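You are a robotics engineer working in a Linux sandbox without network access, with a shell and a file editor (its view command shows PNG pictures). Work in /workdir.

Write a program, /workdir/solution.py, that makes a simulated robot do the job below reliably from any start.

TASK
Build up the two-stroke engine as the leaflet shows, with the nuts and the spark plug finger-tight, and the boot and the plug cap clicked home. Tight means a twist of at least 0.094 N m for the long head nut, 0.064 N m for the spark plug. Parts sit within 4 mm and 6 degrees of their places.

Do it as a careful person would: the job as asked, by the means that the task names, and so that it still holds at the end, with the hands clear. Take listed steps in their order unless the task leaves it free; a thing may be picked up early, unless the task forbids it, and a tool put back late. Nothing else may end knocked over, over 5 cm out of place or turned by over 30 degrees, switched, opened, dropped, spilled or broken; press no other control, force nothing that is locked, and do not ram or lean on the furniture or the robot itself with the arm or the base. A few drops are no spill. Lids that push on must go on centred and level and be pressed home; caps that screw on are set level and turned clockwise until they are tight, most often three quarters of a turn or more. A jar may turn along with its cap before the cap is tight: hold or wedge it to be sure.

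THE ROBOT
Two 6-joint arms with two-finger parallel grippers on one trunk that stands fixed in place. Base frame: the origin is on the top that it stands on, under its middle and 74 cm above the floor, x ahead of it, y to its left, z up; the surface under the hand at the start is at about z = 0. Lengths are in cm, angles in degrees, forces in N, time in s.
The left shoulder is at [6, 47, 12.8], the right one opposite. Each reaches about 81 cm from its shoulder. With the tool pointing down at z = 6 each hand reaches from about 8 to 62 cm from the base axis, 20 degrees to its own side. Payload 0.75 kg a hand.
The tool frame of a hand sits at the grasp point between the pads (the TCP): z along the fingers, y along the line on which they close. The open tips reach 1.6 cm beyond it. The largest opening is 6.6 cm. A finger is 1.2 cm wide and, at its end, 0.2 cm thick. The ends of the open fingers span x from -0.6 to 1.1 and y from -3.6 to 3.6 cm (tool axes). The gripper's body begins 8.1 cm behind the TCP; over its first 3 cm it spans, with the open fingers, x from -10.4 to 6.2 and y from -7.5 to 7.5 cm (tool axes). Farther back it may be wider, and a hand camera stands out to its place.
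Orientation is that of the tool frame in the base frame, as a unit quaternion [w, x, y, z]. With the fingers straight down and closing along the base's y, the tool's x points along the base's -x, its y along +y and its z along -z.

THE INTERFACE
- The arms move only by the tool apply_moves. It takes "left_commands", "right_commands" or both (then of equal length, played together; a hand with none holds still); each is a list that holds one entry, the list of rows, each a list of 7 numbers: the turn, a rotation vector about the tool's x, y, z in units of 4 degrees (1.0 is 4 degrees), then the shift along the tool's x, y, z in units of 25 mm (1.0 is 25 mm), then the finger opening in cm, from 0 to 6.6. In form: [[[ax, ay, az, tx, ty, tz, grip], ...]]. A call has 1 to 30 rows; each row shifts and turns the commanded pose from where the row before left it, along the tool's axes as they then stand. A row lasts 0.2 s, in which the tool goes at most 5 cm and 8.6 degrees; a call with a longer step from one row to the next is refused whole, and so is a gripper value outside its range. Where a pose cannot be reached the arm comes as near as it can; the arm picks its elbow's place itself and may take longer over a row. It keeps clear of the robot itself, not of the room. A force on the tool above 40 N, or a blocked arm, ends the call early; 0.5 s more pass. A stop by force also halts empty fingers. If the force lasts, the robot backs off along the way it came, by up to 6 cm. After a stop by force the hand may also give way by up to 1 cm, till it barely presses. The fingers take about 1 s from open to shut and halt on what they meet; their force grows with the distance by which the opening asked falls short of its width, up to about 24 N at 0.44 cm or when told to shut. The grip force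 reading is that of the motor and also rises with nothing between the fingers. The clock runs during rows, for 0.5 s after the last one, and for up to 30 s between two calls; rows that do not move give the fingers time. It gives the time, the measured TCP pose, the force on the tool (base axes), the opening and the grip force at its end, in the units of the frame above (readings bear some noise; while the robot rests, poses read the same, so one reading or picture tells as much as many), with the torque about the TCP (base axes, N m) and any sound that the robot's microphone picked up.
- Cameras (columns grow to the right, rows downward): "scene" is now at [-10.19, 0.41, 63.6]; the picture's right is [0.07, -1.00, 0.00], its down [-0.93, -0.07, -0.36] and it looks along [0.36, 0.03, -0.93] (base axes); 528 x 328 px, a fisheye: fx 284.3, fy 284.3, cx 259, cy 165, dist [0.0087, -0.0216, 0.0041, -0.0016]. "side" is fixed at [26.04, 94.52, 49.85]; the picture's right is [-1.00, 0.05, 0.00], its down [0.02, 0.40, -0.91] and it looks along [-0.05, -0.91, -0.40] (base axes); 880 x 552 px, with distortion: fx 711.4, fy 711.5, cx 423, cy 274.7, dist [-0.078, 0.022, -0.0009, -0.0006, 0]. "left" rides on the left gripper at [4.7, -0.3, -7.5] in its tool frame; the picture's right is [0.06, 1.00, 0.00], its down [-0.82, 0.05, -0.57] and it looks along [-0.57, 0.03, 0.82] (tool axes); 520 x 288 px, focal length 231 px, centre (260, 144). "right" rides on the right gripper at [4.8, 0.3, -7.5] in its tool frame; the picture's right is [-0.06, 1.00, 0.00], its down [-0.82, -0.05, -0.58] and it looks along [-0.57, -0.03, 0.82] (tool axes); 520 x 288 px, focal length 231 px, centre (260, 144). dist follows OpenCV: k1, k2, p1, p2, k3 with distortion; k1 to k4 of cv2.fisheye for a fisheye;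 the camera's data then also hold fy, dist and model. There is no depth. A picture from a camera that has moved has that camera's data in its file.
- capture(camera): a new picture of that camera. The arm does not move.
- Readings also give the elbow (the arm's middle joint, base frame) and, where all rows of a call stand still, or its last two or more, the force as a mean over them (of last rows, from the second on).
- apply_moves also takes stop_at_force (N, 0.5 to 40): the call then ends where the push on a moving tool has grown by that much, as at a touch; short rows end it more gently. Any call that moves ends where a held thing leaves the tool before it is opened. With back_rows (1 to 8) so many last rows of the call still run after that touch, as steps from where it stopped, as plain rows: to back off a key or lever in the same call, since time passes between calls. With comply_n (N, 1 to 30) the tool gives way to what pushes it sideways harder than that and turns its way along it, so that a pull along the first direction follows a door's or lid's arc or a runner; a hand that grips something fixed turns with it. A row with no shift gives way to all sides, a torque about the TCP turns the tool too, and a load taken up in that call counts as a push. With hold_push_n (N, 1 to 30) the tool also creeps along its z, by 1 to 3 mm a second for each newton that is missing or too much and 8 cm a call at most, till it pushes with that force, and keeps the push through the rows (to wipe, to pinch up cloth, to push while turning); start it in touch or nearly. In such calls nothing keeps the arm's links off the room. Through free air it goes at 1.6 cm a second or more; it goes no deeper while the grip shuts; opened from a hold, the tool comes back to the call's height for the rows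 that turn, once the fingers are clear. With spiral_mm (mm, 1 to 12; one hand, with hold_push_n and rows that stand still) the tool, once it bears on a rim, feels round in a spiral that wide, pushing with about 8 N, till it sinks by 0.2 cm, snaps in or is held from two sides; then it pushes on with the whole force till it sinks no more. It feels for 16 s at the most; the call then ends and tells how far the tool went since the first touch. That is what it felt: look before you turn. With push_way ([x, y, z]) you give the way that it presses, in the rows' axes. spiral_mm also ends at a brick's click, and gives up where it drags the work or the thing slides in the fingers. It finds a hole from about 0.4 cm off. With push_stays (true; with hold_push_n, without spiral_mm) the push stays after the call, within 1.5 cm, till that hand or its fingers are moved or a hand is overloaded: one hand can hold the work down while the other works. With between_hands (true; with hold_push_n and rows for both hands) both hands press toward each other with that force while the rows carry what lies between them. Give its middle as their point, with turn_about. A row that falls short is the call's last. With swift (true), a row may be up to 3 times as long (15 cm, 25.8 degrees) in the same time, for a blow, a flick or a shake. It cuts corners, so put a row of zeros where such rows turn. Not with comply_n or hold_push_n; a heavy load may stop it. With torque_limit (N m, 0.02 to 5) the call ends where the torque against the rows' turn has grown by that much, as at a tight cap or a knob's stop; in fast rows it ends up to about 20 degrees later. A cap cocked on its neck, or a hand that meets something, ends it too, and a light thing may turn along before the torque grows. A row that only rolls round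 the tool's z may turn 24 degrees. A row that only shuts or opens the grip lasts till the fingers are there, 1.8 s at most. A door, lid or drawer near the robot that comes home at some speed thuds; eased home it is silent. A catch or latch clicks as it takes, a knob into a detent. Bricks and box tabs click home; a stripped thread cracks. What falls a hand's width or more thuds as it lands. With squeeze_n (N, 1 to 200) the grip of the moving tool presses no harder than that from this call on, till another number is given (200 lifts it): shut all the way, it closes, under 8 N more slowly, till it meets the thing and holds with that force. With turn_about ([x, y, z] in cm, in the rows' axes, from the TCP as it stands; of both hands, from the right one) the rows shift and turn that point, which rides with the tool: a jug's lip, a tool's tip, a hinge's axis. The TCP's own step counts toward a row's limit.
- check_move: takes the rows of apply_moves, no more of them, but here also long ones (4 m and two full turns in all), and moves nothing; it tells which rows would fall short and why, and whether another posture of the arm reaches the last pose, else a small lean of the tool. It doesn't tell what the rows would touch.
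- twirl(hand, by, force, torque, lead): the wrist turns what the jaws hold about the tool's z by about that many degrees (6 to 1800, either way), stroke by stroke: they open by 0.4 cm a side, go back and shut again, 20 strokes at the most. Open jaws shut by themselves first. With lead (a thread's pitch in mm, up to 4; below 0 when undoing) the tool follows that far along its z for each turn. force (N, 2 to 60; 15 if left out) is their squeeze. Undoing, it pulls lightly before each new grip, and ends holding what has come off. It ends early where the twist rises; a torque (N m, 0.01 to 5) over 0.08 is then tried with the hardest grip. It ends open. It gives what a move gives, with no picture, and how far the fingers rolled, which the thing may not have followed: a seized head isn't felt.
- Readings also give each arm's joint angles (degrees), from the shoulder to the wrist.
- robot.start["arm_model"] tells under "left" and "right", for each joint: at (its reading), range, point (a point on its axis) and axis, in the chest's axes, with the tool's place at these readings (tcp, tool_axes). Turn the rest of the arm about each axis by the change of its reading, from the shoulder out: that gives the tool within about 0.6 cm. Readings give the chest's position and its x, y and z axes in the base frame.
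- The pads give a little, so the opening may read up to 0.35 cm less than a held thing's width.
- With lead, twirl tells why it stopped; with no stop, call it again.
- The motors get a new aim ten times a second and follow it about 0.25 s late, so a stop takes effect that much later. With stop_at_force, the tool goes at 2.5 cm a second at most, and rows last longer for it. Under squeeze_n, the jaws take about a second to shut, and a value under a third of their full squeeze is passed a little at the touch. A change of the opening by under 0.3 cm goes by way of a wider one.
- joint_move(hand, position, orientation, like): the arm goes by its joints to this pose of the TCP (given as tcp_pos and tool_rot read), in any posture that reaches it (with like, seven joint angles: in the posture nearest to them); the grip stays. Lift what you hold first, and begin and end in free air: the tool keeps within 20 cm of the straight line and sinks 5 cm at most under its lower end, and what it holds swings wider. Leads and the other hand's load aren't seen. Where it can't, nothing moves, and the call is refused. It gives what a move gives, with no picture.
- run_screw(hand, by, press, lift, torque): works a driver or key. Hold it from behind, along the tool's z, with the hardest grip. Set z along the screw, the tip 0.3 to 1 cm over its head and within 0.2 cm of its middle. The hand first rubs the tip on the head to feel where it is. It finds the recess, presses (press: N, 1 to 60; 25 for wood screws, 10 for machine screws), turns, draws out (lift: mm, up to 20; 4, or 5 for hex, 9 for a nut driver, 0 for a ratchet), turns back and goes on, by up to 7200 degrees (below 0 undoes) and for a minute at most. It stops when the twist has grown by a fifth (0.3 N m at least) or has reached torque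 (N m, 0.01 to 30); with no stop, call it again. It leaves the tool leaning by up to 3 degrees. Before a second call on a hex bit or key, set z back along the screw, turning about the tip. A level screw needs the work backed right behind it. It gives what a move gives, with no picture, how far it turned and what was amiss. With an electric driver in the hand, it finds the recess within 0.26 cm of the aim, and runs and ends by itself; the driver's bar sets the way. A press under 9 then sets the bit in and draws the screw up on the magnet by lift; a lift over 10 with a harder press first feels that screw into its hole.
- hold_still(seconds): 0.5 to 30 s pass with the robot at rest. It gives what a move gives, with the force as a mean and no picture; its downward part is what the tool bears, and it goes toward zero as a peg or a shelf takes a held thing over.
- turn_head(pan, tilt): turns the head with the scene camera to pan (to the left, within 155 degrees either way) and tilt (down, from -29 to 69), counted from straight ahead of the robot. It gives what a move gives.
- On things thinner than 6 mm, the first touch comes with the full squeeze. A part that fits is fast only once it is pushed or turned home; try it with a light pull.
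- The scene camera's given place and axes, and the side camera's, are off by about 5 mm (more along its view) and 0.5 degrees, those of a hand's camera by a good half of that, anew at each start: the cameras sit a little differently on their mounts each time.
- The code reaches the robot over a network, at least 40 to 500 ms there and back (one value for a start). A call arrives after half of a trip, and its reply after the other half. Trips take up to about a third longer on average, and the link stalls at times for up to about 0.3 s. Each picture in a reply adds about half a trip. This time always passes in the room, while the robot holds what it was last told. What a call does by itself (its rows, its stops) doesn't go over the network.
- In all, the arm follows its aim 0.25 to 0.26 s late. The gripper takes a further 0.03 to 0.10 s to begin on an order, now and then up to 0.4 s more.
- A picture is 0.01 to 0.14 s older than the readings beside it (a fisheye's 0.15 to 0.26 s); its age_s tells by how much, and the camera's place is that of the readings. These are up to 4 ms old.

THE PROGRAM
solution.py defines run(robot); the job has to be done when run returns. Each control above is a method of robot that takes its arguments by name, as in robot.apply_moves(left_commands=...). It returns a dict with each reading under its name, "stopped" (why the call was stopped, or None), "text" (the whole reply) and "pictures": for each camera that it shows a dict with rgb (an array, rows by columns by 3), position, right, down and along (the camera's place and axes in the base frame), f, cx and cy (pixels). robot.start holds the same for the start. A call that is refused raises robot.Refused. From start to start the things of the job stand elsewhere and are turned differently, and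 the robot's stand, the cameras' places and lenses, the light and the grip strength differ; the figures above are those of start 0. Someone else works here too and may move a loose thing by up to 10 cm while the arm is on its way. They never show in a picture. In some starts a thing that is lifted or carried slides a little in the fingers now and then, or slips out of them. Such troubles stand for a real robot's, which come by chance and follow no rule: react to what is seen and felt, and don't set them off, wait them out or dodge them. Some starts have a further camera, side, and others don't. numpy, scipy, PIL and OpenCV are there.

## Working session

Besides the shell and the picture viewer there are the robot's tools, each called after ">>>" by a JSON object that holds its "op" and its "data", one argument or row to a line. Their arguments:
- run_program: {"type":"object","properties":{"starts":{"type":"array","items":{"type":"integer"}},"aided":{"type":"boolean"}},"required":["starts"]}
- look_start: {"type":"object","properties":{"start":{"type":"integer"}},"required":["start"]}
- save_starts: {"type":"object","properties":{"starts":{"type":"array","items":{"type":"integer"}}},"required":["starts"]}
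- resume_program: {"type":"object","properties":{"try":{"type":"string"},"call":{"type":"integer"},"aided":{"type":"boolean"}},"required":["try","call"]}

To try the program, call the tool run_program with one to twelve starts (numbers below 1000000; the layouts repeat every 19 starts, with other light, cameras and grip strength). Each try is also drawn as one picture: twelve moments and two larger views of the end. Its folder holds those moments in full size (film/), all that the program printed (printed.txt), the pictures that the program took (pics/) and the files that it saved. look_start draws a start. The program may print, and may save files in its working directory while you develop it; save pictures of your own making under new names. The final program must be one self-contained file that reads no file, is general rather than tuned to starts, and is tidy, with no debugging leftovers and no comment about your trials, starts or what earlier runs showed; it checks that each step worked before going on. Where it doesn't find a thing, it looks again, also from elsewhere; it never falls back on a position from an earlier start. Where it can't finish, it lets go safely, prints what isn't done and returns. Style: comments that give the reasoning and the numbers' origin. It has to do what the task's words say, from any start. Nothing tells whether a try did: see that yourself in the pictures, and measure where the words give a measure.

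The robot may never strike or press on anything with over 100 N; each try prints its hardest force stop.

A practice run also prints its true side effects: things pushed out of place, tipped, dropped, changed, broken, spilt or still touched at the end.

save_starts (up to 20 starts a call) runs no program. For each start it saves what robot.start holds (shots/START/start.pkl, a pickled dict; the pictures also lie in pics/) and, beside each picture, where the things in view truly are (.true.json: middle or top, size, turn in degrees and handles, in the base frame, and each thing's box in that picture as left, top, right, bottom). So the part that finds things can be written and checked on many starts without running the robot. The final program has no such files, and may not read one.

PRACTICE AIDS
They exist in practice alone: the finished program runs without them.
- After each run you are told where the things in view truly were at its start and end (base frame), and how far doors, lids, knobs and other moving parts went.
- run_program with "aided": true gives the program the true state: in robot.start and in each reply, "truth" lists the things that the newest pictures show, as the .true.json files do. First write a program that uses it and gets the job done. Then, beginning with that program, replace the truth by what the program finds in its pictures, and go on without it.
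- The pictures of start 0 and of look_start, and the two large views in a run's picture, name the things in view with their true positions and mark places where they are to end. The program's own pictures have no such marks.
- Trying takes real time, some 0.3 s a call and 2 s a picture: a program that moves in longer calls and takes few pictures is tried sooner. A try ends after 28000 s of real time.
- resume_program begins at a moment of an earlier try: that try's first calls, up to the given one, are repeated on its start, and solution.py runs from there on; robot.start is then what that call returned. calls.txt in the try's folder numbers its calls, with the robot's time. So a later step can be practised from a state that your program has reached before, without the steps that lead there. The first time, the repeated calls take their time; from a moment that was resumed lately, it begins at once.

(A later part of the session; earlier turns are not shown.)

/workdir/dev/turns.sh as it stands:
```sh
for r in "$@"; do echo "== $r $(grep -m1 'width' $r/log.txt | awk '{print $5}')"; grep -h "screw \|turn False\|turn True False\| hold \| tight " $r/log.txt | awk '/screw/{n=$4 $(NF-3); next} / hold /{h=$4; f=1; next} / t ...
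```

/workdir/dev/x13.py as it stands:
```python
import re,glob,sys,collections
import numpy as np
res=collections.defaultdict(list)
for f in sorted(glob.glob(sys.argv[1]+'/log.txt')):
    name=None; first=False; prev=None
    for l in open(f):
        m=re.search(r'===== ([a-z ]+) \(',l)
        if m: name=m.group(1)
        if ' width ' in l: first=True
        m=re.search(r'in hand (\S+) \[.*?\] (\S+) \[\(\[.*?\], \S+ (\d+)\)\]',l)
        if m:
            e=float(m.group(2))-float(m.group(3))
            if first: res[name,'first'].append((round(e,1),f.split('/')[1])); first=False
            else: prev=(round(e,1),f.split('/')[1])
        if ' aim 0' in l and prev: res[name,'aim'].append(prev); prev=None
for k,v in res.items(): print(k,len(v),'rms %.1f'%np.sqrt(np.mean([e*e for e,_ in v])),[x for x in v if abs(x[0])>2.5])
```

>>> {"op": "run_program", "data": {
  "starts": [114,115,116,117,120,123,124,125,127,129,130,131],
  "aided": true
}}

```text
start 114: the program ran to its end; ended at 1729 s after 700 calls; force stops 0; side effects: none; picture: runs/019_start114/film.png
truly, at the start (base frame, cm): green base gasket middle [13.5, 31.5, 2.0], turned -90.0 degrees; finned cylinder barrel middle [26.0, 19.7, 4.2], turned -90.0 degrees; copper head gasket middle [25.0, 31.5, 2.0], turned -90.0 degrees; cylinder head middle [33.9, -17.1, 2.2], turned 92.0 degrees; reed valve block middle [4.4, 19.1, 2.4], turned -33.0 degrees; long head nut middle [29.7, -5.3, 2.1], turned -34.0 degrees; long head nut middle [32.3, -33.6, 2.1], turned -28.0 degrees; long head nut middle [32.3, 1.4, 2.1], turned 21.0 degrees; long head nut middle [29.8, -45.0, 1.2], turned -26.0 degrees; spark plug middle [27.5, -22.0, 4.3], turned -5.0 degrees; red plug cap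 middle [24.9, -40.3, 2.7], turned -144.0 degrees; rubber inlet boot middle [36.4, 16.2, 1.6], turned 97.0 degrees; engine leaflet middle [48.9, -2.0, 13.3], turned -89.0 degrees; crankcase middle [19.5, 1.5, 11.5], turned -90.0 degrees; engine job board middle [20.5, 1.5, 1.8], turned -90.0 degrees; door lever middle [51.5, 81.2, 28.1], turned to -0.0 degrees (shut 0.0, open 40.0)
truly, at the end (base frame, cm): green base gasket middle [19.5, 1.4, 11.4], turned 89.0 degrees; finned cylinder barrel middle [19.6, 0.6, 14.7], turned -90.0 degrees; copper head gasket middle [19.6, 1.4, 18.1], turned -91.0 degrees; cylinder head middle [19.5, 1.4, 19.6], turned -90.0 degrees; thick head washer middle [21.6, 4.0, 21.1], turned -15.0 degrees; thick head washer middle [17.4, -1.0, 21.1], turned 2.0 degrees; thick head washer middle [21.6, -1.1, 21.1], turned -144.0 degrees; thick head washer middle [17.4, 3.9, 21.1], turned 58.0 degrees; reed valve block middle [19.5, 9.7, 8.7], turned -90.0 degrees; long head nut middle [21.6, -1.1, 22.4], turned 117.0 degrees; long head nut middle [17.4, 3.9, 22.4], turned 71.0 degrees; long head nut middle [21.6, 3.9, 22.4], turned 12.0 degrees; long head nut middle [17.4, -1.1, 22.4], turned 42.0 degrees; spark plug middle [19.5, 1.4, 23.1], turned 47.0 degrees; red plug cap middle [19.5, 1.4, 25.3], turned 125.0 degrees; rubber inlet boot middle [19.5, 9.7, 11.5], turned 47.0 degrees
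truly, parts that move: door lever turns from 0 (shut) to 40 (open) degrees: -0 at the start, -0 to -0 on the way, -0 at the end; oil drum pump crank turns from 0 (shut) to 340 (open) degrees: 0 at the start, 0 to 0 on the way, 0 at the end
nut: tight after 2216 degrees
nut: tight after 2197 degrees
nut: tight after 2237 degrees
nut: tight after 2237 degrees
spark plug: tight after 1444 degrees
The engine is built up.
calls 700 clock 1729.5 real 3682 cpu 214 MB 236

start 115: the program ran to its end; ended at 2226 s after 769 calls; force stops 0; side effects: none; picture: runs/019_start115/film.png
truly, at the start (base frame, cm): green base gasket middle [23.5, 31.5, 2.0], turned -90.0 degrees; finned cylinder barrel middle [44.7, 17.0, 4.0], turned 92.0 degrees; copper head gasket middle [35.0, 31.5, 2.0], turned -90.0 degrees; cylinder head middle [41.6, -34.1, 2.3], turned 50.0 degrees; thick head washer middle [22.0, -16.0, 2.0], turned -90.0 degrees; thick head washer middle [22.0, -21.0, 2.0], turned -90.0 degrees; thick head washer middle [22.0, -26.0, 2.0], turned -90.0 degrees; thick head washer middle [22.0, -31.0, 2.0], turned -90.0 degrees; reed valve block middle [27.0, 49.9, 2.4], turned 1.0 degrees; long head nut middle [20.4, 10.5, 2.1], turned 105.0 degrees; long head nut middle [11.7, -15.2, 1.2], turned 41.0 degrees; long head nut middle [16.0, -36.7, 1.2], turned 166.0 degrees; long head nut middle [27.6, -12.1, 2.1], turned 138.0 degrees; spark plug middle [39.5, -2.3, 4.3], turned 119.0 degrees; red plug cap middle [17.8, -19.8, 3.6], turned 89.0 degrees; rubber inlet boot middle [9.0, 15.4, 1.6], turned 34.0 degrees
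truly, at the end (base frame, cm): green base gasket middle [29.3, 1.4, 11.4], turned 89.0 degrees; finned cylinder barrel middle [29.4, 0.6, 14.7], turned -91.0 degrees; copper head gasket middle [29.4, 1.3, 18.1], turned -91.0 degrees; cylinder head middle [29.5, 1.4, 19.6], turned -91.0 degrees; thick head washer middle [31.6, 3.9, 21.1], turned -147.0 degrees; thick head washer middle [27.3, -1.1, 21.1], turned -153.0 degrees; thick head washer middle [31.5, -1.2, 21.1], turned 167.0 degrees; thick head washer middle [27.3, 3.9, 21.1], turned -125.0 degrees; reed valve block middle [29.4, 9.8, 8.7], turned 90.0 degrees; long head nut middle [31.5, -1.2, 22.4], turned -8.0 degrees; long head nut middle [31.5, 3.8, 22.4], turned 29.0 degrees; long head nut middle [27.3, -1.1, 22.4], turned -60.0 degrees; long head nut middle [27.3, 3.9, 22.4], turned 40.0 degrees; spark plug middle [29.5, 1.4, 23.1], turned 130.0 degrees; red plug cap middle [29.5, 1.4, 25.3], turned -167.0 degrees; rubber inlet boot middle [29.4, 9.8, 11.5], turned 8.0 degrees
barrel: the left arm stopped: stopped in row 8 (left hand): the held thing left the tool; the commanded pose is now the measured one
nut: tight after 2218 degrees
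nut: tight after 2220 degrees
nut: tight after 2220 degrees
nut: tight after 2219 degrees
spark plug: tight after 1459 degrees
The engine is built up.
calls 769 clock 2225.7 real 4904 cpu 249 MB 268

start 116: the program ran to its end; ended at 2202 s after 809 calls; force stops 0; side effects: none; picture: runs/019_start116/film.png
truly, at the start (base frame, cm): green base gasket middle [13.5, 31.5, 2.0], turned -90.0 degrees; finned cylinder barrel middle [31.8, 1.0, 4.2], turned 90.0 degrees; copper head gasket middle [25.0, 31.5, 2.0], turned -90.0 degrees; cylinder head middle [33.2, -24.0, 2.3], turned 99.0 degrees; thick head washer middle [12.0, -16.0, 2.0], turned -90.0 degrees; thick head washer middle [12.0, -21.0, 2.0], turned -90.0 degrees; thick head washer middle [12.0, -26.0, 2.0], turned -90.0 degrees; thick head washer middle [12.0, -31.0, 2.0], turned -90.0 degrees; reed valve block middle [31.9, 17.4, 3.3], turned -40.0 degrees; long head nut middle [10.1, 1.3, 2.1], turned 109.0 degrees; long head nut middle [5.8, -15.6, 1.2], turned -135.0 degrees; long head nut middle [9.0, -29.0, 2.1], turned 91.0 degrees; long head nut middle [3.8, -22.8, 1.2], turned -103.0 degrees; spark plug middle [28.8, -10.3, 4.3], turned 73.0 degrees; red plug cap middle [21.0, -31.9, 3.6], turned -34.0 degrees; rubber inlet boot middle [22.7, 16.5, 2.5], turned 124.0 degrees
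truly, at the end (base frame, cm): green base gasket middle [19.2, 2.0, 11.4], turned 90.0 degrees; finned cylinder barrel middle [19.3, 1.0, 14.7], turned -90.0 degrees; copper head gasket middle [19.2, 2.0, 18.1], turned -90.0 degrees; cylinder head middle [19.2, 1.8, 19.6], turned 89.0 degrees; thick head washer middle [21.4, 4.4, 21.1], turned 14.0 degrees; thick head washer middle [17.1, -0.6, 21.1], turned -148.0 degrees; thick head washer middle [21.4, -0.6, 21.1], turned 31.0 degrees; thick head washer middle [17.2, 4.4, 21.1], turned 75.0 degrees; reed valve block middle [19.3, 10.2, 8.7], turned -90.0 degrees; long head nut middle [17.2, -0.6, 22.4], turned 78.0 degrees; long head nut middle [17.2, 4.4, 22.4], turned -50.0 degrees; long head nut middle [21.4, -0.6, 22.4], turned 177.0 degrees; long head nut middle [21.4, 4.4, 22.4], turned -74.0 degrees; spark plug middle [19.2, 1.8, 23.1], turned -1.0 degrees; red plug cap middle [19.2, 1.8, 25.3], turned 160.0 degrees; rubber inlet boot middle [19.3, 10.2, 11.5], turned -163.0 degrees
nut: tight after 2216 degrees
nut: tight after 2216 degrees
nut: tight after 2255 degrees
nut: its thread does not catch
nut: tight after 2198 degrees
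spark plug: tight after 1458 degrees
The engine is built up.
calls 809 clock 2202.2 real 4798 cpu 245 MB 239

start 117: the program ran to its end; ended at 2083 s after 744 calls; force stops 0; side effects: none; picture: runs/019_start117/film.png
truly, at the start (base frame, cm): green base gasket middle [28.5, 26.5, 2.0], turned -90.0 degrees; finned cylinder barrel middle [46.8, 7.8, 4.2], turned -108.0 degrees; copper head gasket middle [40.0, 26.5, 2.0], turned -90.0 degrees; cylinder head middle [45.8, -44.6, 2.0], turned -137.0 degrees; thick head washer middle [27.0, -21.0, 2.0], turned -90.0 degrees; thick head washer middle [27.0, -26.0, 2.0], turned -90.0 degrees; thick head washer middle [27.0, -31.0, 2.0], turned -90.0 degrees; thick head washer middle [27.0, -36.0, 2.0], turned -90.0 degrees; reed valve block middle [20.6, 17.6, 2.4], turned 160.0 degrees; long head nut middle [31.0, -34.3, 2.1], turned 75.0 degrees; long head nut middle [50.3, -16.7, 0.7], turned 89.0 degrees; long head nut middle [6.5, -29.1, 1.2], turned -124.0 degrees; spark plug middle [29.8, -46.2, 3.4], turned -162.0 degrees; red plug cap middle [49.7, -23.0, 2.7], turned 30.0 degrees; rubber inlet boot middle [36.7, 36.1, 2.0], turned 140.0 degrees; crankcase middle [34.5, -3.5, 11.5], turned -90.0 degrees
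truly, at the end (base frame, cm): green base gasket middle [34.2, -3.6, 11.4], turned -90.0 degrees; finned cylinder barrel middle [34.2, -4.4, 14.7], turned -90.0 degrees; copper head gasket middle [34.2, -3.6, 18.1], turned -90.0 degrees; cylinder head middle [34.3, -3.6, 19.6], turned -90.0 degrees; thick head washer middle [36.4, -1.2, 21.1], turned 83.0 degrees; thick head washer middle [32.2, -6.3, 21.1], turned -171.0 degrees; thick head washer middle [36.4, -6.3, 21.1], turned 46.0 degrees; thick head washer middle [32.3, -1.2, 21.1], turned -166.0 degrees; reed valve block middle [34.4, 4.7, 8.7], turned 90.0 degrees; long head nut middle [32.2, -1.2, 22.4], turned 113.0 degrees; long head nut middle [36.4, -6.2, 22.4], turned 47.0 degrees; long head nut middle [32.2, -6.2, 22.4], turned 61.0 degrees; long head nut middle [36.4, -1.2, 22.4], turned 124.0 degrees; spark plug middle [34.3, -3.6, 23.1], turned 25.0 degrees; red plug cap middle [34.3, -3.6, 25.3], turned 41.0 degrees; rubber inlet boot middle [34.4, 4.7, 11.5], turned 107.0 degrees
nut: tight after 2217 degrees
nut: tight after 2219 degrees
nut: tight after 2218 degrees
nut: tight after 2218 degrees
spark plug: tight after 1507 degrees
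The engine is built up.
calls 744 clock 2082.7 real 4757 cpu 228 MB 257

start 120: the program ran to its end; ended at 1831 s after 760 calls; force stops 0; side effects: none; picture: runs/019_start120/film.png
truly, at the start (base frame, cm): green base gasket middle [28.5, 36.5, 2.0], turned -90.0 degrees; finned cylinder barrel middle [37.7, 25.8, 4.2], turned 18.0 degrees; copper head gasket middle [40.0, 36.5, 2.0], turned -90.0 degrees; cylinder head middle [19.3, -25.3, 2.0], turned 126.0 degrees; thick head washer middle [27.0, -11.0, 2.0], turned -90.0 degrees; thick head washer middle [27.0, -16.0, 2.0], turned -90.0 degrees; thick head washer middle [27.0, -21.0, 2.0], turned -90.0 degrees; thick head washer middle [27.0, -26.0, 2.0], turned -90.0 degrees; reed valve block middle [26.7, 48.8, 2.1], turned -173.0 degrees; long head nut middle [44.0, -39.8, 1.2], turned 154.0 degrees; long head nut middle [50.7, -1.5, 1.2], turned 70.0 degrees; long head nut middle [32.7, -12.5, 2.1], turned 52.0 degrees; long head nut middle [48.1, -15.0, 2.1], turned 89.0 degrees; spark plug middle [46.6, -1.1, 4.3], turned 76.0 degrees; red plug cap middle [51.9, -32.6, 2.7], turned -1.0 degrees; rubber inlet boot middle [24.1, 16.1, 2.5], turned -158.0 degrees
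truly, at the end (base frame, cm): green base gasket middle [34.4, 6.6, 11.4], turned -90.0 degrees; finned cylinder barrel middle [34.4, 5.8, 14.7], turned -90.0 degrees; copper head gasket middle [34.5, 6.6, 18.1], turned -91.0 degrees; cylinder head middle [34.5, 6.7, 19.6], turned 89.0 degrees; thick head washer middle [36.5, 9.1, 21.1], turned -155.0 degrees; thick head washer middle [32.3, 4.1, 21.1], turned -17.0 degrees; thick head washer middle [36.5, 4.0, 21.1], turned 6.0 degrees; thick head washer middle [32.3, 9.2, 21.1], turned -26.0 degrees; reed valve block middle [34.5, 15.1, 8.7], turned 90.0 degrees; long head nut middle [36.5, 9.1, 22.4], turned -111.0 degrees; long head nut middle [32.3, 4.1, 22.4], turned 11.0 degrees; long head nut middle [32.3, 9.1, 22.4], turned -32.0 degrees; long head nut middle [36.5, 4.1, 22.4], turned 41.0 degrees; spark plug middle [34.5, 6.7, 23.1], turned 83.0 degrees; red plug cap middle [34.5, 6.7, 25.3], turned 22.0 degrees; rubber inlet boot middle [34.5, 15.1, 11.5], turned 175.0 degrees
nut: tight after 2217 degrees
nut: tight after 2216 degrees
nut: tight after 2217 degrees
nut: tight after 2214 degrees
spark plug: tight after 1419 degrees
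The engine is built up.
calls 760 clock 1831.2 real 4330 cpu 202 MB 246

start 123: the program ran to its end; ended at 1766 s after 757 calls; force stops 0; side effects: none; picture: runs/019_start123/film.png
truly, at the start (base frame, cm): green base gasket middle [28.5, 26.5, 2.0], turned -90.0 degrees; finned cylinder barrel middle [41.0, 14.7, 4.2], turned -90.0 degrees; copper head gasket middle [40.0, 26.5, 2.0], turned -90.0 degrees; cylinder head middle [18.9, -21.5, 2.0], turned -21.0 degrees; thick head washer middle [27.0, -21.0, 2.0], turned -90.0 degrees; thick head washer middle [27.0, -26.0, 2.0], turned -90.0 degrees; thick head washer middle [27.0, -31.0, 2.0], turned -90.0 degrees; thick head washer middle [27.0, -36.0, 2.0], turned -90.0 degrees; reed valve block middle [48.1, 16.4, 3.3], turned -23.0 degrees; long head nut middle [22.6, 7.1, 2.1], turned -39.0 degrees; long head nut middle [37.0, -36.2, 2.1], turned -60.0 degrees; long head nut middle [47.3, -7.0, 2.1], turned 91.0 degrees; long head nut middle [52.3, -41.3, 1.2], turned 0.0 degrees; spark plug middle [46.5, -42.9, 3.4], turned 36.0 degrees; red plug cap middle [51.4, -16.1, 2.7], turned -121.0 degrees; rubber inlet boot middle [31.1, -21.1, 2.5], turned 17.0 degrees
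truly, at the end (base frame, cm): green base gasket middle [34.3, -3.7, 11.4], turned -90.0 degrees; finned cylinder barrel middle [34.2, -4.4, 14.7], turned -90.0 degrees; copper head gasket middle [34.3, -3.6, 18.1], turned -91.0 degrees; cylinder head middle [34.3, -3.8, 19.6], turned -91.0 degrees; thick head washer middle [36.4, -1.2, 21.1], turned 175.0 degrees; thick head washer middle [32.1, -6.2, 21.1], turned 166.0 degrees; thick head washer middle [36.4, -6.2, 21.1], turned -98.0 degrees; thick head washer middle [32.2, -1.2, 21.1], turned -166.0 degrees; reed valve block middle [34.2, 4.6, 8.7], turned 90.0 degrees; long head nut middle [36.4, -1.2, 22.4], turned -113.0 degrees; long head nut middle [32.2, -1.2, 22.4], turned 45.0 degrees; long head nut middle [36.4, -6.2, 22.4], turned 13.0 degrees; long head nut middle [32.2, -6.2, 22.4], turned 169.0 degrees; spark plug middle [34.3, -3.8, 23.1], turned 14.0 degrees; red plug cap middle [34.3, -3.8, 25.3], turned 164.0 degrees; rubber inlet boot middle [34.2, 4.6, 11.5], turned -85.0 degrees
nut: tight after 2249 degrees
nut: tight after 2217 degrees
nut: tight after 2238 degrees
nut: tight after 2219 degrees
spark plug: tight after 1458 degrees
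The engine is built up.
calls 757 clock 1765.5 real 4056 cpu 208 MB 232

start 124: the program ran to its end; ended at 1865 s after 758 calls; force stops 0; side effects: none; picture: runs/019_start124/film.png
truly, at the start (base frame, cm): green base gasket middle [23.5, 31.5, 2.0], turned -90.0 degrees; finned cylinder barrel middle [46.6, 32.7, 3.8], turned 5.0 degrees; copper head gasket middle [35.0, 31.5, 2.0], turned -90.0 degrees; cylinder head middle [41.7, -18.5, 2.3], turned 136.0 degrees; thick head washer middle [22.0, -16.0, 2.0], turned -90.0 degrees; thick head washer middle [22.0, -21.0, 2.0], turned -90.0 degrees; thick head washer middle [22.0, -26.0, 2.0], turned -90.0 degrees; thick head washer middle [22.0, -31.0, 2.0], turned -90.0 degrees; reed valve block middle [20.3, 16.5, 2.6], turned -159.0 degrees; long head nut middle [33.6, -32.9, 2.1], turned 125.0 degrees; long head nut middle [18.3, 8.4, 2.1], turned -1.0 degrees; long head nut middle [37.3, -32.8, 2.1], turned -70.0 degrees; long head nut middle [19.6, -36.2, 2.1], turned -45.0 degrees; spark plug middle [12.5, -13.5, 0.8], turned -50.0 degrees; red plug cap middle [17.8, -20.6, 3.6], turned 53.0 degrees; rubber inlet boot middle [43.0, 10.1, 2.5], turned 104.0 degrees
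truly, at the end (base frame, cm): green base gasket middle [29.4, 1.5, 11.4], turned -91.0 degrees; finned cylinder barrel middle [29.4, 0.8, 14.7], turned -90.0 degrees; copper head gasket middle [29.3, 1.6, 18.1], turned -91.0 degrees; cylinder head middle [29.3, 1.6, 19.6], turned 89.0 degrees; thick head washer middle [31.4, 4.0, 21.1], turned -125.0 degrees; thick head washer middle [27.2, -1.0, 21.1], turned -126.0 degrees; thick head washer middle [31.4, -1.0, 21.1], turned -15.0 degrees; thick head washer middle [27.3, 4.1, 21.1], turned 100.0 degrees; reed valve block middle [29.3, 10.0, 8.7], turned -90.0 degrees; long head nut middle [31.4, -1.0, 22.4], turned 116.0 degrees; long head nut middle [31.5, 4.0, 22.4], turned -148.0 degrees; long head nut middle [27.3, 4.0, 22.4], turned -48.0 degrees; long head nut middle [27.2, -1.0, 22.4], turned 118.0 degrees; spark plug middle [29.3, 1.6, 23.1], turned 166.0 degrees; red plug cap middle [29.3, 1.6, 25.3], turned 61.0 degrees; rubber inlet boot middle [29.3, 10.0, 11.5], turned -140.0 degrees
nut: tight after 2211 degrees
nut: tight after 2218 degrees
nut: tight after 2218 degrees
nut: tight after 2218 degrees
spark plug: tight after 1448 degrees
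The engine is built up.
calls 758 clock 1865.0 real 4453 cpu 217 MB 250

start 125: the program ran to its end; ended at 1805 s after 782 calls; force stops 0; side effects: none; picture: runs/019_start125/film.png
truly, at the start (base frame, cm): green base gasket middle [28.5, 36.5, 2.0], turned -90.0 degrees; finned cylinder barrel middle [18.2, 31.1, 3.7], turned 109.0 degrees; copper head gasket middle [40.0, 36.5, 2.0], turned -90.0 degrees; cylinder head middle [15.7, -4.2, 1.4], turned 21.0 degrees; thick head washer middle [27.0, -11.0, 2.0], turned -90.0 degrees; thick head washer middle [27.0, -16.0, 2.0], turned -90.0 degrees; thick head washer middle [27.0, -21.0, 2.0], turned -90.0 degrees; thick head washer middle [27.0, -26.0, 2.0], turned -90.0 degrees; reed valve block middle [31.2, 46.2, 2.4], turned 59.0 degrees; long head nut middle [50.4, -14.1, 1.2], turned 72.0 degrees; long head nut middle [45.3, -19.9, 2.1], turned -88.0 degrees; long head nut middle [8.2, -18.6, 1.2], turned 146.0 degrees; long head nut middle [44.0, -35.3, 1.2], turned 25.0 degrees; spark plug middle [44.5, -23.0, 4.3], turned -105.0 degrees; red plug cap middle [52.6, -26.2, 2.7], turned -8.0 degrees; rubber inlet boot middle [51.3, 21.8, 1.6], turned 83.0 degrees
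truly, at the end (base frame, cm): green base gasket middle [34.5, 6.7, 11.4], turned -90.0 degrees; finned cylinder barrel middle [34.5, 5.9, 14.7], turned -90.0 degrees; copper head gasket middle [34.4, 6.7, 18.1], turned -91.0 degrees; cylinder head middle [34.5, 6.7, 19.6], turned -90.0 degrees; thick head washer middle [36.6, 9.1, 21.1], turned -169.0 degrees; thick head washer middle [32.4, 4.1, 21.1], turned -170.0 degrees; thick head washer middle [36.5, 4.1, 21.1], turned 151.0 degrees; thick head washer middle [32.4, 9.1, 21.1], turned 19.0 degrees; reed valve block middle [34.6, 15.0, 8.7], turned -90.0 degrees; long head nut middle [36.6, 9.1, 22.4], turned 12.0 degrees; long head nut middle [32.4, 9.1, 22.4], turned 8.0 degrees; long head nut middle [32.4, 4.1, 22.4], turned 136.0 degrees; long head nut middle [36.6, 4.1, 22.4], turned -81.0 degrees; spark plug middle [34.5, 6.7, 23.1], turned -60.0 degrees; red plug cap middle [34.5, 6.7, 25.3], turned 24.0 degrees; rubber inlet boot middle [34.6, 15.0, 11.5], turned 0.0 degrees
nut: tight after 2238 degrees
nut: tight after 2218 degrees
nut: tight after 2212 degrees
nut: tight after 2236 degrees
spark plug: tight after 1444 degrees
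The engine is built up.
calls 782 clock 1805.0 real 4212 cpu 226 MB 240

start 127: the program ran to its end; ended at 2284 s after 851 calls; force stops 0; side effects: none; picture: runs/019_start127/film.png
truly, at the start (base frame, cm): green base gasket middle [28.5, 36.5, 2.0], turned -90.0 degrees; finned cylinder barrel middle [48.1, 11.7, 4.2], turned -68.0 degrees; copper head gasket middle [40.0, 36.5, 2.0], turned -90.0 degrees; cylinder head middle [40.5, -40.3, 1.4], turned 81.0 degrees; thick head washer middle [27.0, -11.0, 2.0], turned -90.0 degrees; thick head washer middle [27.0, -16.0, 2.0], turned -90.0 degrees; thick head washer middle [27.0, -21.0, 2.0], turned -90.0 degrees; thick head washer middle [27.0, -26.0, 2.0], turned -90.0 degrees; reed valve block middle [24.5, 23.4, 3.3], turned 21.0 degrees; long head nut middle [5.9, -18.7, 1.2], turned 141.0 degrees; long head nut middle [20.9, -12.6, 1.2], turned 126.0 degrees; long head nut middle [20.6, -9.1, 0.7], turned -90.0 degrees; long head nut middle [44.5, -22.0, 2.1], turned -63.0 degrees; spark plug middle [54.7, -22.8, 0.8], turned -80.0 degrees; red plug cap middle [24.2, -4.5, 3.6], turned -109.0 degrees; rubber inlet boot middle [13.8, 18.5, 1.6], turned 34.0 degrees
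truly, at the end (base frame, cm): green base gasket middle [34.4, 6.8, 11.4], turned -90.0 degrees; finned cylinder barrel middle [34.4, 5.8, 14.7], turned -90.0 degrees; copper head gasket middle [34.4, 6.7, 18.1], turned -90.0 degrees; cylinder head middle [34.4, 6.8, 19.6], turned 90.0 degrees; thick head washer middle [36.5, 9.2, 21.1], turned -111.0 degrees; thick head washer middle [32.2, 4.2, 21.1], turned -119.0 degrees; thick head washer middle [36.4, 4.1, 21.1], turned 168.0 degrees; thick head washer middle [32.3, 9.1, 21.1], turned 159.0 degrees; reed valve block middle [34.3, 15.1, 8.7], turned -90.0 degrees; long head nut middle [32.3, 4.2, 22.4], turned -109.0 degrees; long head nut middle [36.5, 9.2, 22.4], turned 29.0 degrees; long head nut middle [32.3, 9.2, 22.4], turned 54.0 degrees; long head nut middle [36.5, 4.2, 22.4], turned -124.0 degrees; spark plug middle [34.4, 6.8, 23.1], turned -142.0 degrees; red plug cap middle [34.4, 6.8, 25.3], turned -173.0 degrees; rubber inlet boot middle [34.3, 15.1, 11.5], turned 161.0 degrees
truly, parts that move: oil drum pump crank turns from 0 (shut) to 340 (open) degrees: 0 at the start, 0 to 0 on the way, 0 at the end
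nut: tight after 2218 degrees
nut: tight after 2239 degrees
nut: tight after 2231 degrees
nut: it is not where it was
nut: tight after 2218 degrees
spark plug: tight after 1538 degrees
The engine is built up.
calls 851 clock 2283.5 real 4923 cpu 281 MB 258

start 129: the program ran to its end; ended at 1885 s after 754 calls; force stops 0; side effects: none; picture: runs/019_start129/film.png
truly, at the start (base frame, cm): green base gasket middle [28.5, 36.5, 2.0], turned -90.0 degrees; finned cylinder barrel middle [41.0, 24.7, 4.2], turned -90.0 degrees; copper head gasket middle [40.0, 36.5, 2.0], turned -90.0 degrees; cylinder head middle [37.0, -30.4, 2.3], turned -96.0 degrees; thick head washer middle [27.0, -11.0, 2.0], turned -90.0 degrees; thick head washer middle [27.0, -16.0, 2.0], turned -90.0 degrees; thick head washer middle [27.0, -21.0, 2.0], turned -90.0 degrees; thick head washer middle [27.0, -26.0, 2.0], turned -90.0 degrees; reed valve block middle [18.3, 37.5, 2.1], turned 96.0 degrees; long head nut middle [44.7, -7.6, 2.1], turned 107.0 degrees; long head nut middle [23.5, -13.3, 2.1], turned 7.0 degrees; long head nut middle [39.6, -21.0, 2.1], turned -70.0 degrees; long head nut middle [43.1, -29.8, 2.1], turned -138.0 degrees; spark plug middle [50.6, -15.7, 3.4], turned -144.0 degrees; red plug cap middle [20.3, -23.4, 2.7], turned -131.0 degrees; rubber inlet boot middle [50.1, 16.1, 2.0], turned 88.0 degrees
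truly, at the end (base frame, cm): green base gasket middle [34.6, 6.3, 11.4], turned -89.0 degrees; finned cylinder barrel middle [34.6, 5.6, 14.7], turned -90.0 degrees; copper head gasket middle [34.5, 6.4, 18.1], turned -91.0 degrees; cylinder head middle [34.6, 6.4, 19.6], turned 90.0 degrees; thick head washer middle [36.7, 8.8, 21.1], turned -157.0 degrees; thick head washer middle [32.5, 3.8, 21.1], turned -35.0 degrees; thick head washer middle [36.7, 3.8, 21.1], turned -115.0 degrees; thick head washer middle [32.5, 8.9, 21.1], turned -92.0 degrees; reed valve block middle [34.7, 14.7, 8.7], turned -91.0 degrees; long head nut middle [32.5, 3.8, 22.4], turned 22.0 degrees; long head nut middle [36.7, 8.8, 22.4], turned -49.0 degrees; long head nut middle [32.5, 8.8, 22.4], turned 63.0 degrees; long head nut middle [36.7, 3.8, 22.4], turned -126.0 degrees; spark plug middle [34.6, 6.4, 23.1], turned 164.0 degrees; red plug cap middle [34.6, 6.4, 25.3], turned -43.0 degrees; rubber inlet boot middle [34.7, 14.7, 11.5], turned -60.0 degrees
reed block: the left arm stopped: out of reach
reed block: the left arm stopped: out of reach
nut: tight after 2197 degrees
nut: tight after 2198 degrees
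nut: tight after 2278 degrees
nut: tight after 2216 degrees
spark plug: tight after 1458 degrees
The engine is built up.
calls 754 clock 1884.7 real 4336 cpu 241 MB 267

start 130: the program ran to its end; ended at 2022 s after 777 calls; force stops 0; side effects: none; picture: runs/019_start130/film.png
truly, at the start (base frame, cm): green base gasket middle [18.5, 31.5, 2.0], turned -90.0 degrees; finned cylinder barrel middle [31.0, 19.7, 4.2], turned -90.0 degrees; copper head gasket middle [30.0, 31.5, 2.0], turned -90.0 degrees; cylinder head middle [4.5, -15.5, 1.4], turned -9.0 degrees; thick head washer middle [17.0, -16.0, 2.0], turned -90.0 degrees; thick head washer middle [17.0, -31.0, 2.0], turned -90.0 degrees; reed valve block middle [42.4, 3.8, 2.1], turned 90.0 degrees; long head nut middle [20.0, 15.7, 2.1], turned 64.0 degrees; long head nut middle [34.2, -26.0, 2.1], turned 41.0 degrees; long head nut middle [27.2, -28.6, 2.1], turned -70.0 degrees; long head nut middle [18.6, -44.7, 1.2], turned -22.0 degrees; spark plug middle [33.4, -40.5, 3.4], turned -163.0 degrees; red plug cap middle [13.0, -31.7, 3.6], turned -1.0 degrees; rubber inlet boot middle [41.4, 26.9, 1.6], turned 84.0 degrees; crankcase middle [24.5, 1.5, 11.5], turned -90.0 degrees; engine job board middle [25.5, 1.5, 1.8], turned -90.0 degrees
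truly, at the end (base frame, cm): green base gasket middle [24.6, 1.3, 11.4], turned 90.0 degrees; finned cylinder barrel middle [24.6, 0.6, 14.7], turned -90.0 degrees; copper head gasket middle [24.5, 1.4, 18.1], turned -91.0 degrees; cylinder head middle [24.5, 1.3, 19.6], turned -91.0 degrees; thick head washer middle [26.7, 3.8, 21.1], turned 15.0 degrees; thick head washer middle [22.5, -1.2, 21.1], turned 43.0 degrees; thick head washer middle [22.5, 3.8, 21.1], turned -132.0 degrees; reed valve block middle [24.6, 9.8, 8.7], turned 90.0 degrees; long head nut middle [26.7, -1.2, 22.4], turned 72.0 degrees; long head nut middle [26.7, 3.8, 22.4], turned -71.0 degrees; long head nut middle [22.5, -1.2, 22.4], turned -11.0 degrees; long head nut middle [22.5, 3.8, 22.4], turned 133.0 degrees; spark plug middle [24.5, 1.3, 23.1], turned 106.0 degrees; red plug cap middle [24.5, 1.3, 25.3], turned -37.0 degrees; rubber inlet boot middle [24.6, 9.8, 11.5], turned 135.0 degrees
truly, parts that move: oil drum pump crank turns from 0 (shut) to 340 (open) degrees: 0 at the start, 0 to 0 on the way, 0 at the end
nut: tight after 2217 degrees
nut: the right arm stopped: out of reach
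nut: the right arm stopped: out of reach
nut: tight after 2217 degrees
nut: tight after 2237 degrees
nut: tight after 2216 degrees
spark plug: tight after 1509 degrees
The engine is built up.
calls 777 clock 2022.2 real 4464 cpu 241 MB 259

start 131: the program ran to its end; ended at 1854 s after 800 calls; force stops 0; side effects: none; picture: runs/019_start131/film.png
truly, at the start (base frame, cm): green base gasket middle [28.5, 26.5, 2.0], turned -90.0 degrees; finned cylinder barrel middle [51.1, 26.5, 3.8], turned -50.0 degrees; copper head gasket middle [40.0, 26.5, 2.0], turned -90.0 degrees; cylinder head middle [36.2, -43.5, 2.0], turned 174.0 degrees; thick head washer middle [27.0, -21.0, 2.0], turned -90.0 degrees; thick head washer middle [27.0, -26.0, 2.0], turned -90.0 degrees; thick head washer middle [27.0, -31.0, 2.0], turned -90.0 degrees; thick head washer middle [27.0, -36.0, 2.0], turned -90.0 degrees; reed valve block middle [51.4, 9.0, 2.1], turned -92.0 degrees; long head nut middle [52.1, -33.6, 1.2], turned -4.0 degrees; long head nut middle [46.9, -12.9, 2.1], turned -117.0 degrees; long head nut middle [23.1, -2.6, 2.1], turned -102.0 degrees; long head nut middle [48.2, -6.0, 2.1], turned 133.0 degrees; spark plug middle [21.0, -43.7, 3.4], turned 118.0 degrees; red plug cap middle [29.7, -17.3, 3.6], turned 165.0 degrees; rubber inlet boot middle [21.1, -17.8, 2.1], turned 37.0 degrees
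truly, at the end (base frame, cm): green base gasket middle [34.6, -3.5, 11.4], turned -91.0 degrees; finned cylinder barrel middle [34.5, -4.3, 14.7], turned -90.0 degrees; copper head gasket middle [34.6, -3.6, 18.1], turned -91.0 degrees; cylinder head middle [34.5, -3.6, 19.6], turned 90.0 degrees; thick head washer middle [36.6, -1.1, 21.1], turned -117.0 degrees; thick head washer middle [32.4, -6.1, 21.1], turned 55.0 degrees; thick head washer middle [36.6, -6.0, 21.1], turned -76.0 degrees; thick head washer middle [32.5, -1.0, 21.1], turned -127.0 degrees; reed valve block middle [34.6, 4.9, 8.7], turned -90.0 degrees; long head nut middle [32.4, -6.1, 22.4], turned -143.0 degrees; long head nut middle [36.6, -6.1, 22.4], turned 121.0 degrees; long head nut middle [36.6, -1.1, 22.4], turned -49.0 degrees; long head nut middle [32.4, -1.1, 22.4], turned 80.0 degrees; spark plug middle [34.5, -3.6, 23.1], turned -36.0 degrees; red plug cap middle [34.5, -3.6, 25.3], turned -180.0 degrees; rubber inlet boot middle [34.6, 4.9, 11.5], turned -143.0 degrees
nut: tight after 2200 degrees
nut: tight after 2198 degrees
nut: tight after 2199 degrees
nut: tight after 2219 degrees
spark plug: tight after 1503 degrees
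The engine is built up.
calls 800 clock 1853.8 real 4542 cpu 217 MB 242
```

```bash
cd /workdir; for r in 115 116 129 130; do echo == $r; grep -B5 -A7 "MISHAP" runs/019_start$r/log.txt | cut -c1-190 | head -34; done
```

```text
== 115
[195 554s] make_out barrel 0.85 [35.97 20. 4.27] [([35.7, 20.2, 4.2], -90.0, 0)]
[199 563s] width 5.78 28.8 of 5.8 [ 0. -0.04 -0.06 -0.21 -0.09 -0.26]
[201 566s] in hand 0.75 [35.91 19.85 9.3 ] 0.5 [([35.6, 20.1, 9.2], -89.0, 0)] w 5.78
[201 566s] plan barrel left [0.46] lean 24 final True [0. 6.6] 
[202 572s]  stopped in row 8 (left hand): the held thing left the tool; the commanded pose is now the measured one
[202 572s] MISHAP Trouble('the left arm stopped: stopped in row 8 (left hand): the held thing left the tool; the commanded pose is now the measured one') ['build_in', 'run', 'go', 'move', 'f
[213 595s] seed barrel [36.2 19.99 4.19] tilt 0 4 fill 0.75 score 0.61 False
[215 604s] stub [np.float64(0.40415029784384093)] 145.63416381445757 3.4879565574288525 [([35.9, 20.2, 4.2], -87.0, 0)]
[215 604s] plan barrel left [1.79] lean 25 final True [6.6 6.6] 
[217 611s] make_out barrel 0.9 [36.21 19.99 4.22] [([35.9, 20.2, 4.2], -87.0, 0)]
[219 615s] make_out barrel 0.84 [36.21 19.99 4.23] [([35.9, 20.2, 4.2], -87.0, 0)]
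[222 622s] width 5.78 28.8 of 5.8 [-0. -0.03 0.03 -0.02 -0.16 0.16]
[224 626s] in hand 0.75 [36.31 19.87 9.21] 0.5 [([36.0, 20.1, 9.2], -86.0, 0)] w 5.78
== 116
[602 1652s] in hand 0.38 [18. 4.83 23.82] 0.4 [([17.4, 4.1, 23.7], -60.0, 1)] w 1.41
[604 1657s] aim 7 [ 0.03 -0.02 0.01 -0.66 0.26 -0.96]
[605 1658s] set on [-0.04 -0.33 0.74 -1.66 0.35 -1.83]
[607 1663s] pulled 0.77 1.17
[610 1671s] in hand 0.39 [18.08 4.73 23.88] 0.3 [([17.5, 4.0, 23.8], -61.0, 1)] w 1.41
[610 1671s] MISHAP Trouble('its thread does not catch') ['build_in', 'run', 'start_thread']
[612 1676s] plan nut right [1.88] lean 16 final True [0. 2.71] 
[614 1678s] in hand 0.42 [18.11 4.81 25.2 ] 0.2 [([17.5, 4.1, 25.1], -60.0, 1)] w 1.41
[616 1681s] in hand 0.42 [18.06 4.74 23.87] 0.2 [([17.4, 4.0, 23.8], -61.0, 1)] w 1.41
[618 1685s] aim 0 [ 0.01 -0.17 0.25 -0.92 0.22 -0.99]
[619 1687s] set on [ 0.05 -0.06 0.82 -1.59 0.23 -1.01]
[621 1692s] pulled 0.77 1.16
[624 1700s] in hand 0.4 [18.03 5.01 23.68] 0.3 [([17.4, 4.3, 23.6], -60.0, 1)] w 1.41
== 129
[76 220s] stock nut [ 40.2 -21.36 1.93] 1
[76 220s] ===== reed block (0, 0) real 430 ('MB', 266, 267)
[76 220s] plan reed block left [9.58] lean 65 final True [6.6 5.3] 
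[79 236s] make_out reed block 0.72 [19.2 37.29 2.06] [([18.3, 37.5, 2.1], 96.0, 72)]
[80 238s]  left hand out of reach, approached as far as the arm can: row 1 (row 1: the arm would meet the robot's body; short by 0.4 cm and 0.0 degrees)
[80 238s] MISHAP Trouble('the left arm stopped: out of reach') ['build_in', 'fetch', 'approach', 'line', 'follow', 'send']
[83 243s] plan reed block left [10.53] lean 70 final True [6.6 5.8] 
[86 247s] make_out reed block 0.74 [19.21 37.29 2.06] [([18.3, 37.5, 2.1], 96.0, 72)]
[87 249s]  left hand out of reach, approached as far as the arm can: row 2 (row 2: the arm would meet the robot's body; short by 0.9 cm and 0.0 degrees)
[87 249s] MISHAP Trouble('the left arm stopped: out of reach') ['build_in', 'fetch', 'approach', 'line', 'follow', 'send']
[99 270s] seed reed block [19.21 37.29 2.1 ] tilt 72 4 fill 0.52 score 0.58 False
[103 280s] seed reed block [19.22 37.3 2.12] tilt 72 5 fill 0.52 score 0.62 True
[103 280s] plan reed block left [22.22 13.88] lean 110 final False [6.6 6.6] (array([15.14, 21.98, 1.27]), 72)
[105 289s] make_out reed block 0.75 [19.16 37.3 2.12] [([18.3, 37.5, 2.1], 96.0, 72)]
[107 292s] make_out reed block 0.77 [19.19 37.29 2.12] [([18.3, 37.5, 2.1], 96.0, 72)]
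[110 298s] width 4.56 20.8 of 4.5 [ 0.05 0.07 0.03 -0.03 -0.2 0.02]
[112 301s] in hand 0.79 [19.16 37.25 7.05] 70.3 [([18.3, 37.5, 7.1], 96.0, 71)] w 4.56
== 130
[440 1088s] ===== nut (-2.1, -2.5) real 2296 ('MB', 259, 259)
[440 1088s] plan nut right [1.38] lean 10 final True [3.89 2.79] 
[440 1088s] back out 1 [0.53]
[444 1101s] make_out nut 0.6 [ 18.93 -44.88 1.18] [([18.6, -44.7, 1.2], -22.0, 0)]
[445 1103s]  right hand out of reach, approached as far as the arm can: row 2 (row 2: the arm would meet the robot's body; short by 0.8 cm and 0.0 degrees)
[445 1103s] MISHAP Trouble('the right arm stopped: out of reach') ['build_in', 'fetch', 'approach', 'line', 'follow', 'send']
[448 1108s] plan nut right [1.39] lean 10 final True [2.69 2.79] 
[451 1113s] make_out nut 0.55 [ 18.91 -44.87 1.18] [([18.6, -44.7, 1.2], -22.0, 0)]
[452 1115s]  right hand out of reach, approached as far as the arm can: row 2 (row 2: the arm would meet the robot's body; short by 0.9 cm and 0.0 degrees)
[452 1115s] MISHAP Trouble('the right arm stopped: out of reach') ['build_in', 'fetch', 'approach', 'line', 'follow', 'send']
[455 1121s] plan nut right [2.56] lean 10 final True [2.69 2.79] 
[458 1127s] make_out nut 0.48 [ 27.59 -28.77 2.03] [([27.2, -28.6, 2.1], -70.0, 0)]
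[460 1131s] make_out nut 0.38 [ 27.59 -28.78 2.02] [([27.2, -28.6, 2.1], -70.0, 0)]
[460 1131s] nut end 0.97 28.107422 40.039062
[463 1136s] width 1.39 23.9 of 1.49 [-0.04 0.02 0.05 0.19 -0.33 0.12]
[465 1140s] in hand 0.44 [ 27.57 -28.74 7.18] 0.4 [([27.2, -28.6, 7.2], -70.0, 0)] w 1.39
[465 1140s] plan nut right [1.08] lean 10 final True [0. 2.69] 
```

```bash
cd /workdir; bash dev/turns.sh runs/019_start120 runs/019_start127 runs/019_start129 runs/019_start130 runs/019_start117| cut -c1-200; cat runs/019_*/replies.txt | grep -o "heard: [a-z, ]*" | sort | uniq -c; grep -h "back out" runs/019_*/log.txt | awk '{print $5}' | sort | uniq -c; grep -h "seated" runs/019_start130/log.txt | cut -c1-120 | sed -n 7,10p; python dev/x13.py 'runs/019_*' | grep "nut\|plug"
```

```text
== runs/019_start120 33.0
  nut0 h1.21: 20/2139/w1.21 20/2159/w1.21 19/2178/w1.22 19/2197/w1.31 20/2217/w1.41
  nut0 h1.24: 20/2139/w1.24 20/2159/w1.24 19/2178/w1.24 19/2197/w1.27 19/2216/w1.39
  nut-8 h1.27: 20/2139/w1.2 20/2159/w1.2 20/2179/w1.2 19/2198/w1.24 19/2217/w1.37
  nut0 h1.21: 20/2137/w1.21 20/2156/w1.21 20/2176/w1.21 19/2195/w1.22 19/2214/w1.38
  spark0 h1.47: 20/1400/w1.47 S18/1418/w1.47 S2/1419/w1.52
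== runs/019_start127 31.2
  nut0 h1.21: 20/2140/w1.21 20/2160/w1.21 20/2179/w1.22 20/2199/w1.32 20/2218/w1.39
  nut0 h1.24: 20/2140/w1.24 20/2160/w1.24 20/2180/w1.24 20/2200/w1.25 19/2220/w1.25 20/2239/w1.37
  nut-30 h1.25: 20/2130/w1.25 20/2151/w1.25 20/2171/w1.25 20/2191/w1.26 20/2211/w1.34 20/2231/w1.39
  nut0 h1.24: 20/2139/w1.24 20/2159/w1.24 20/2179/w1.25 19/2198/w1.24 20/2218/w1.4
  spark0 h1.63: 20/1420/w1.46 20/1439/w1.46 20/1459/w1.46 20/1479/w1.46 20/1499/w1.46 19/1518/w1.62 20/1538/w1.68
== runs/019_start129 20.8
  nut0 h1.25: 20/2139/w1.25 19/2159/w1.25 19/2178/w1.25 19/2197/w1.41
  nut0 h1.26: 20/2140/w1.26 20/2160/w1.26 20/2179/w1.26 19/2198/w1.36
  nut-8 h1.28: 20/2140/w1.26 20/2160/w1.25 20/2179/w1.25 20/2199/w1.25 20/2219/w1.25 20/2239/w1.26 20/2259/w1.33 19/2278/w1.44
  nut0 h1.25: 20/2139/w1.25 19/2158/w1.25 19/2178/w1.25 19/2197/w1.34 20/2216/w1.41
  spark0 h1.5: 20/1419/w1.5 20/1439/w1.5 19/1458/w1.66
== runs/019_start130 23.8
  nut0 h1.27: 20/2139/w1.27 20/2159/w1.27 19/2178/w1.27 20/2197/w1.36 19/2217/w1.41
  nut0 h1.25: 20/2139/w1.25 20/2158/w1.25 20/2178/w1.26 19/2197/w1.28 20/2217/w1.42
  nut0 h1.22: 20/2139/w1.22 20/2159/w1.22 19/2178/w1.22 19/2198/w1.22 19/2217/w1.32 20/2237/w1.41
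  nut0 h1.25: 20/2138/w1.25 19/2158/w1.25 19/2177/w1.25 19/2197/w1.29 19/2216/w1.39
  spark0 h1.64: 20/1419/w1.64 19/1439/w1.64 19/1458/w1.64 19/1477/w1.71 19/1497/w1.51 S4/1501/w1.5 S7/1509/w1.59
== runs/019_start117 33.0
  nut-15 h1.24: 20/2139/w1.24 20/2159/w1.24 19/2178/w1.25 19/2198/w1.31 19/2217/w1.39
  nut0 h1.23: 20/2140/w1.23 20/2160/w1.23 19/2179/w1.23 20/2199/w1.3 20/2219/w1.37
  nut0 h1.25: 19/2139/w1.25 20/2159/w1.25 20/2179/w1.25 20/2198/w1.26 19/2218/w1.37
  nut-8 h1.21: 20/2140/w1.21 20/2159/w1.21 20/2179/w1.21 19/2198/w1.24 19/2218/w1.41
  spark0 h1.69: 20/1395/w1.64 20/1415/w1.64 20/1435/w1.64 20/1455/w1.64 19/1474/w1.66 20/1494/w1.56 S8/1502/w1.49 S5/1507/w1.52
     24 heard: snap
     77 1
     57 2
     11 3
      4 4
      8 5
     12 6
[213 529s] seated [ 0.08 0.02 -0.05] 0.3 0.2 [([24.6, 0.8, 14.7], -90.0, 0)]
[213 529s] seated [ 0.08 0.02 -0.05] 0.3 0.2 [([24.6, 0.8, 14.7], -90.0, 0)]
[235 577s] seated [0.01 0.04 0.14] 0.2 0.1 [([24.5, 1.6, 18.1], -90.0, 0)]
[270 650s] seated [ 0.04 -0.02 -0.12] 0.6 0.1 [([24.5, 1.5, 19.6], -90.0, 0)]
('nut', 'first') 49 rms 0.8 []
('nut', 'aim') 49 rms 1.0 [(-2.8, '019_start117'), (-2.7, '019_start127')]
('spark plug', 'first') 13 rms 0.6 []
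('spark plug', 'aim') 12 rms 0.6 []
('plug cap', 'first') 12 rms 0.6 []
('plug cap', 'aim') 12 rms 0.6 []
```

View /workdir/runs/019_start130/film.png

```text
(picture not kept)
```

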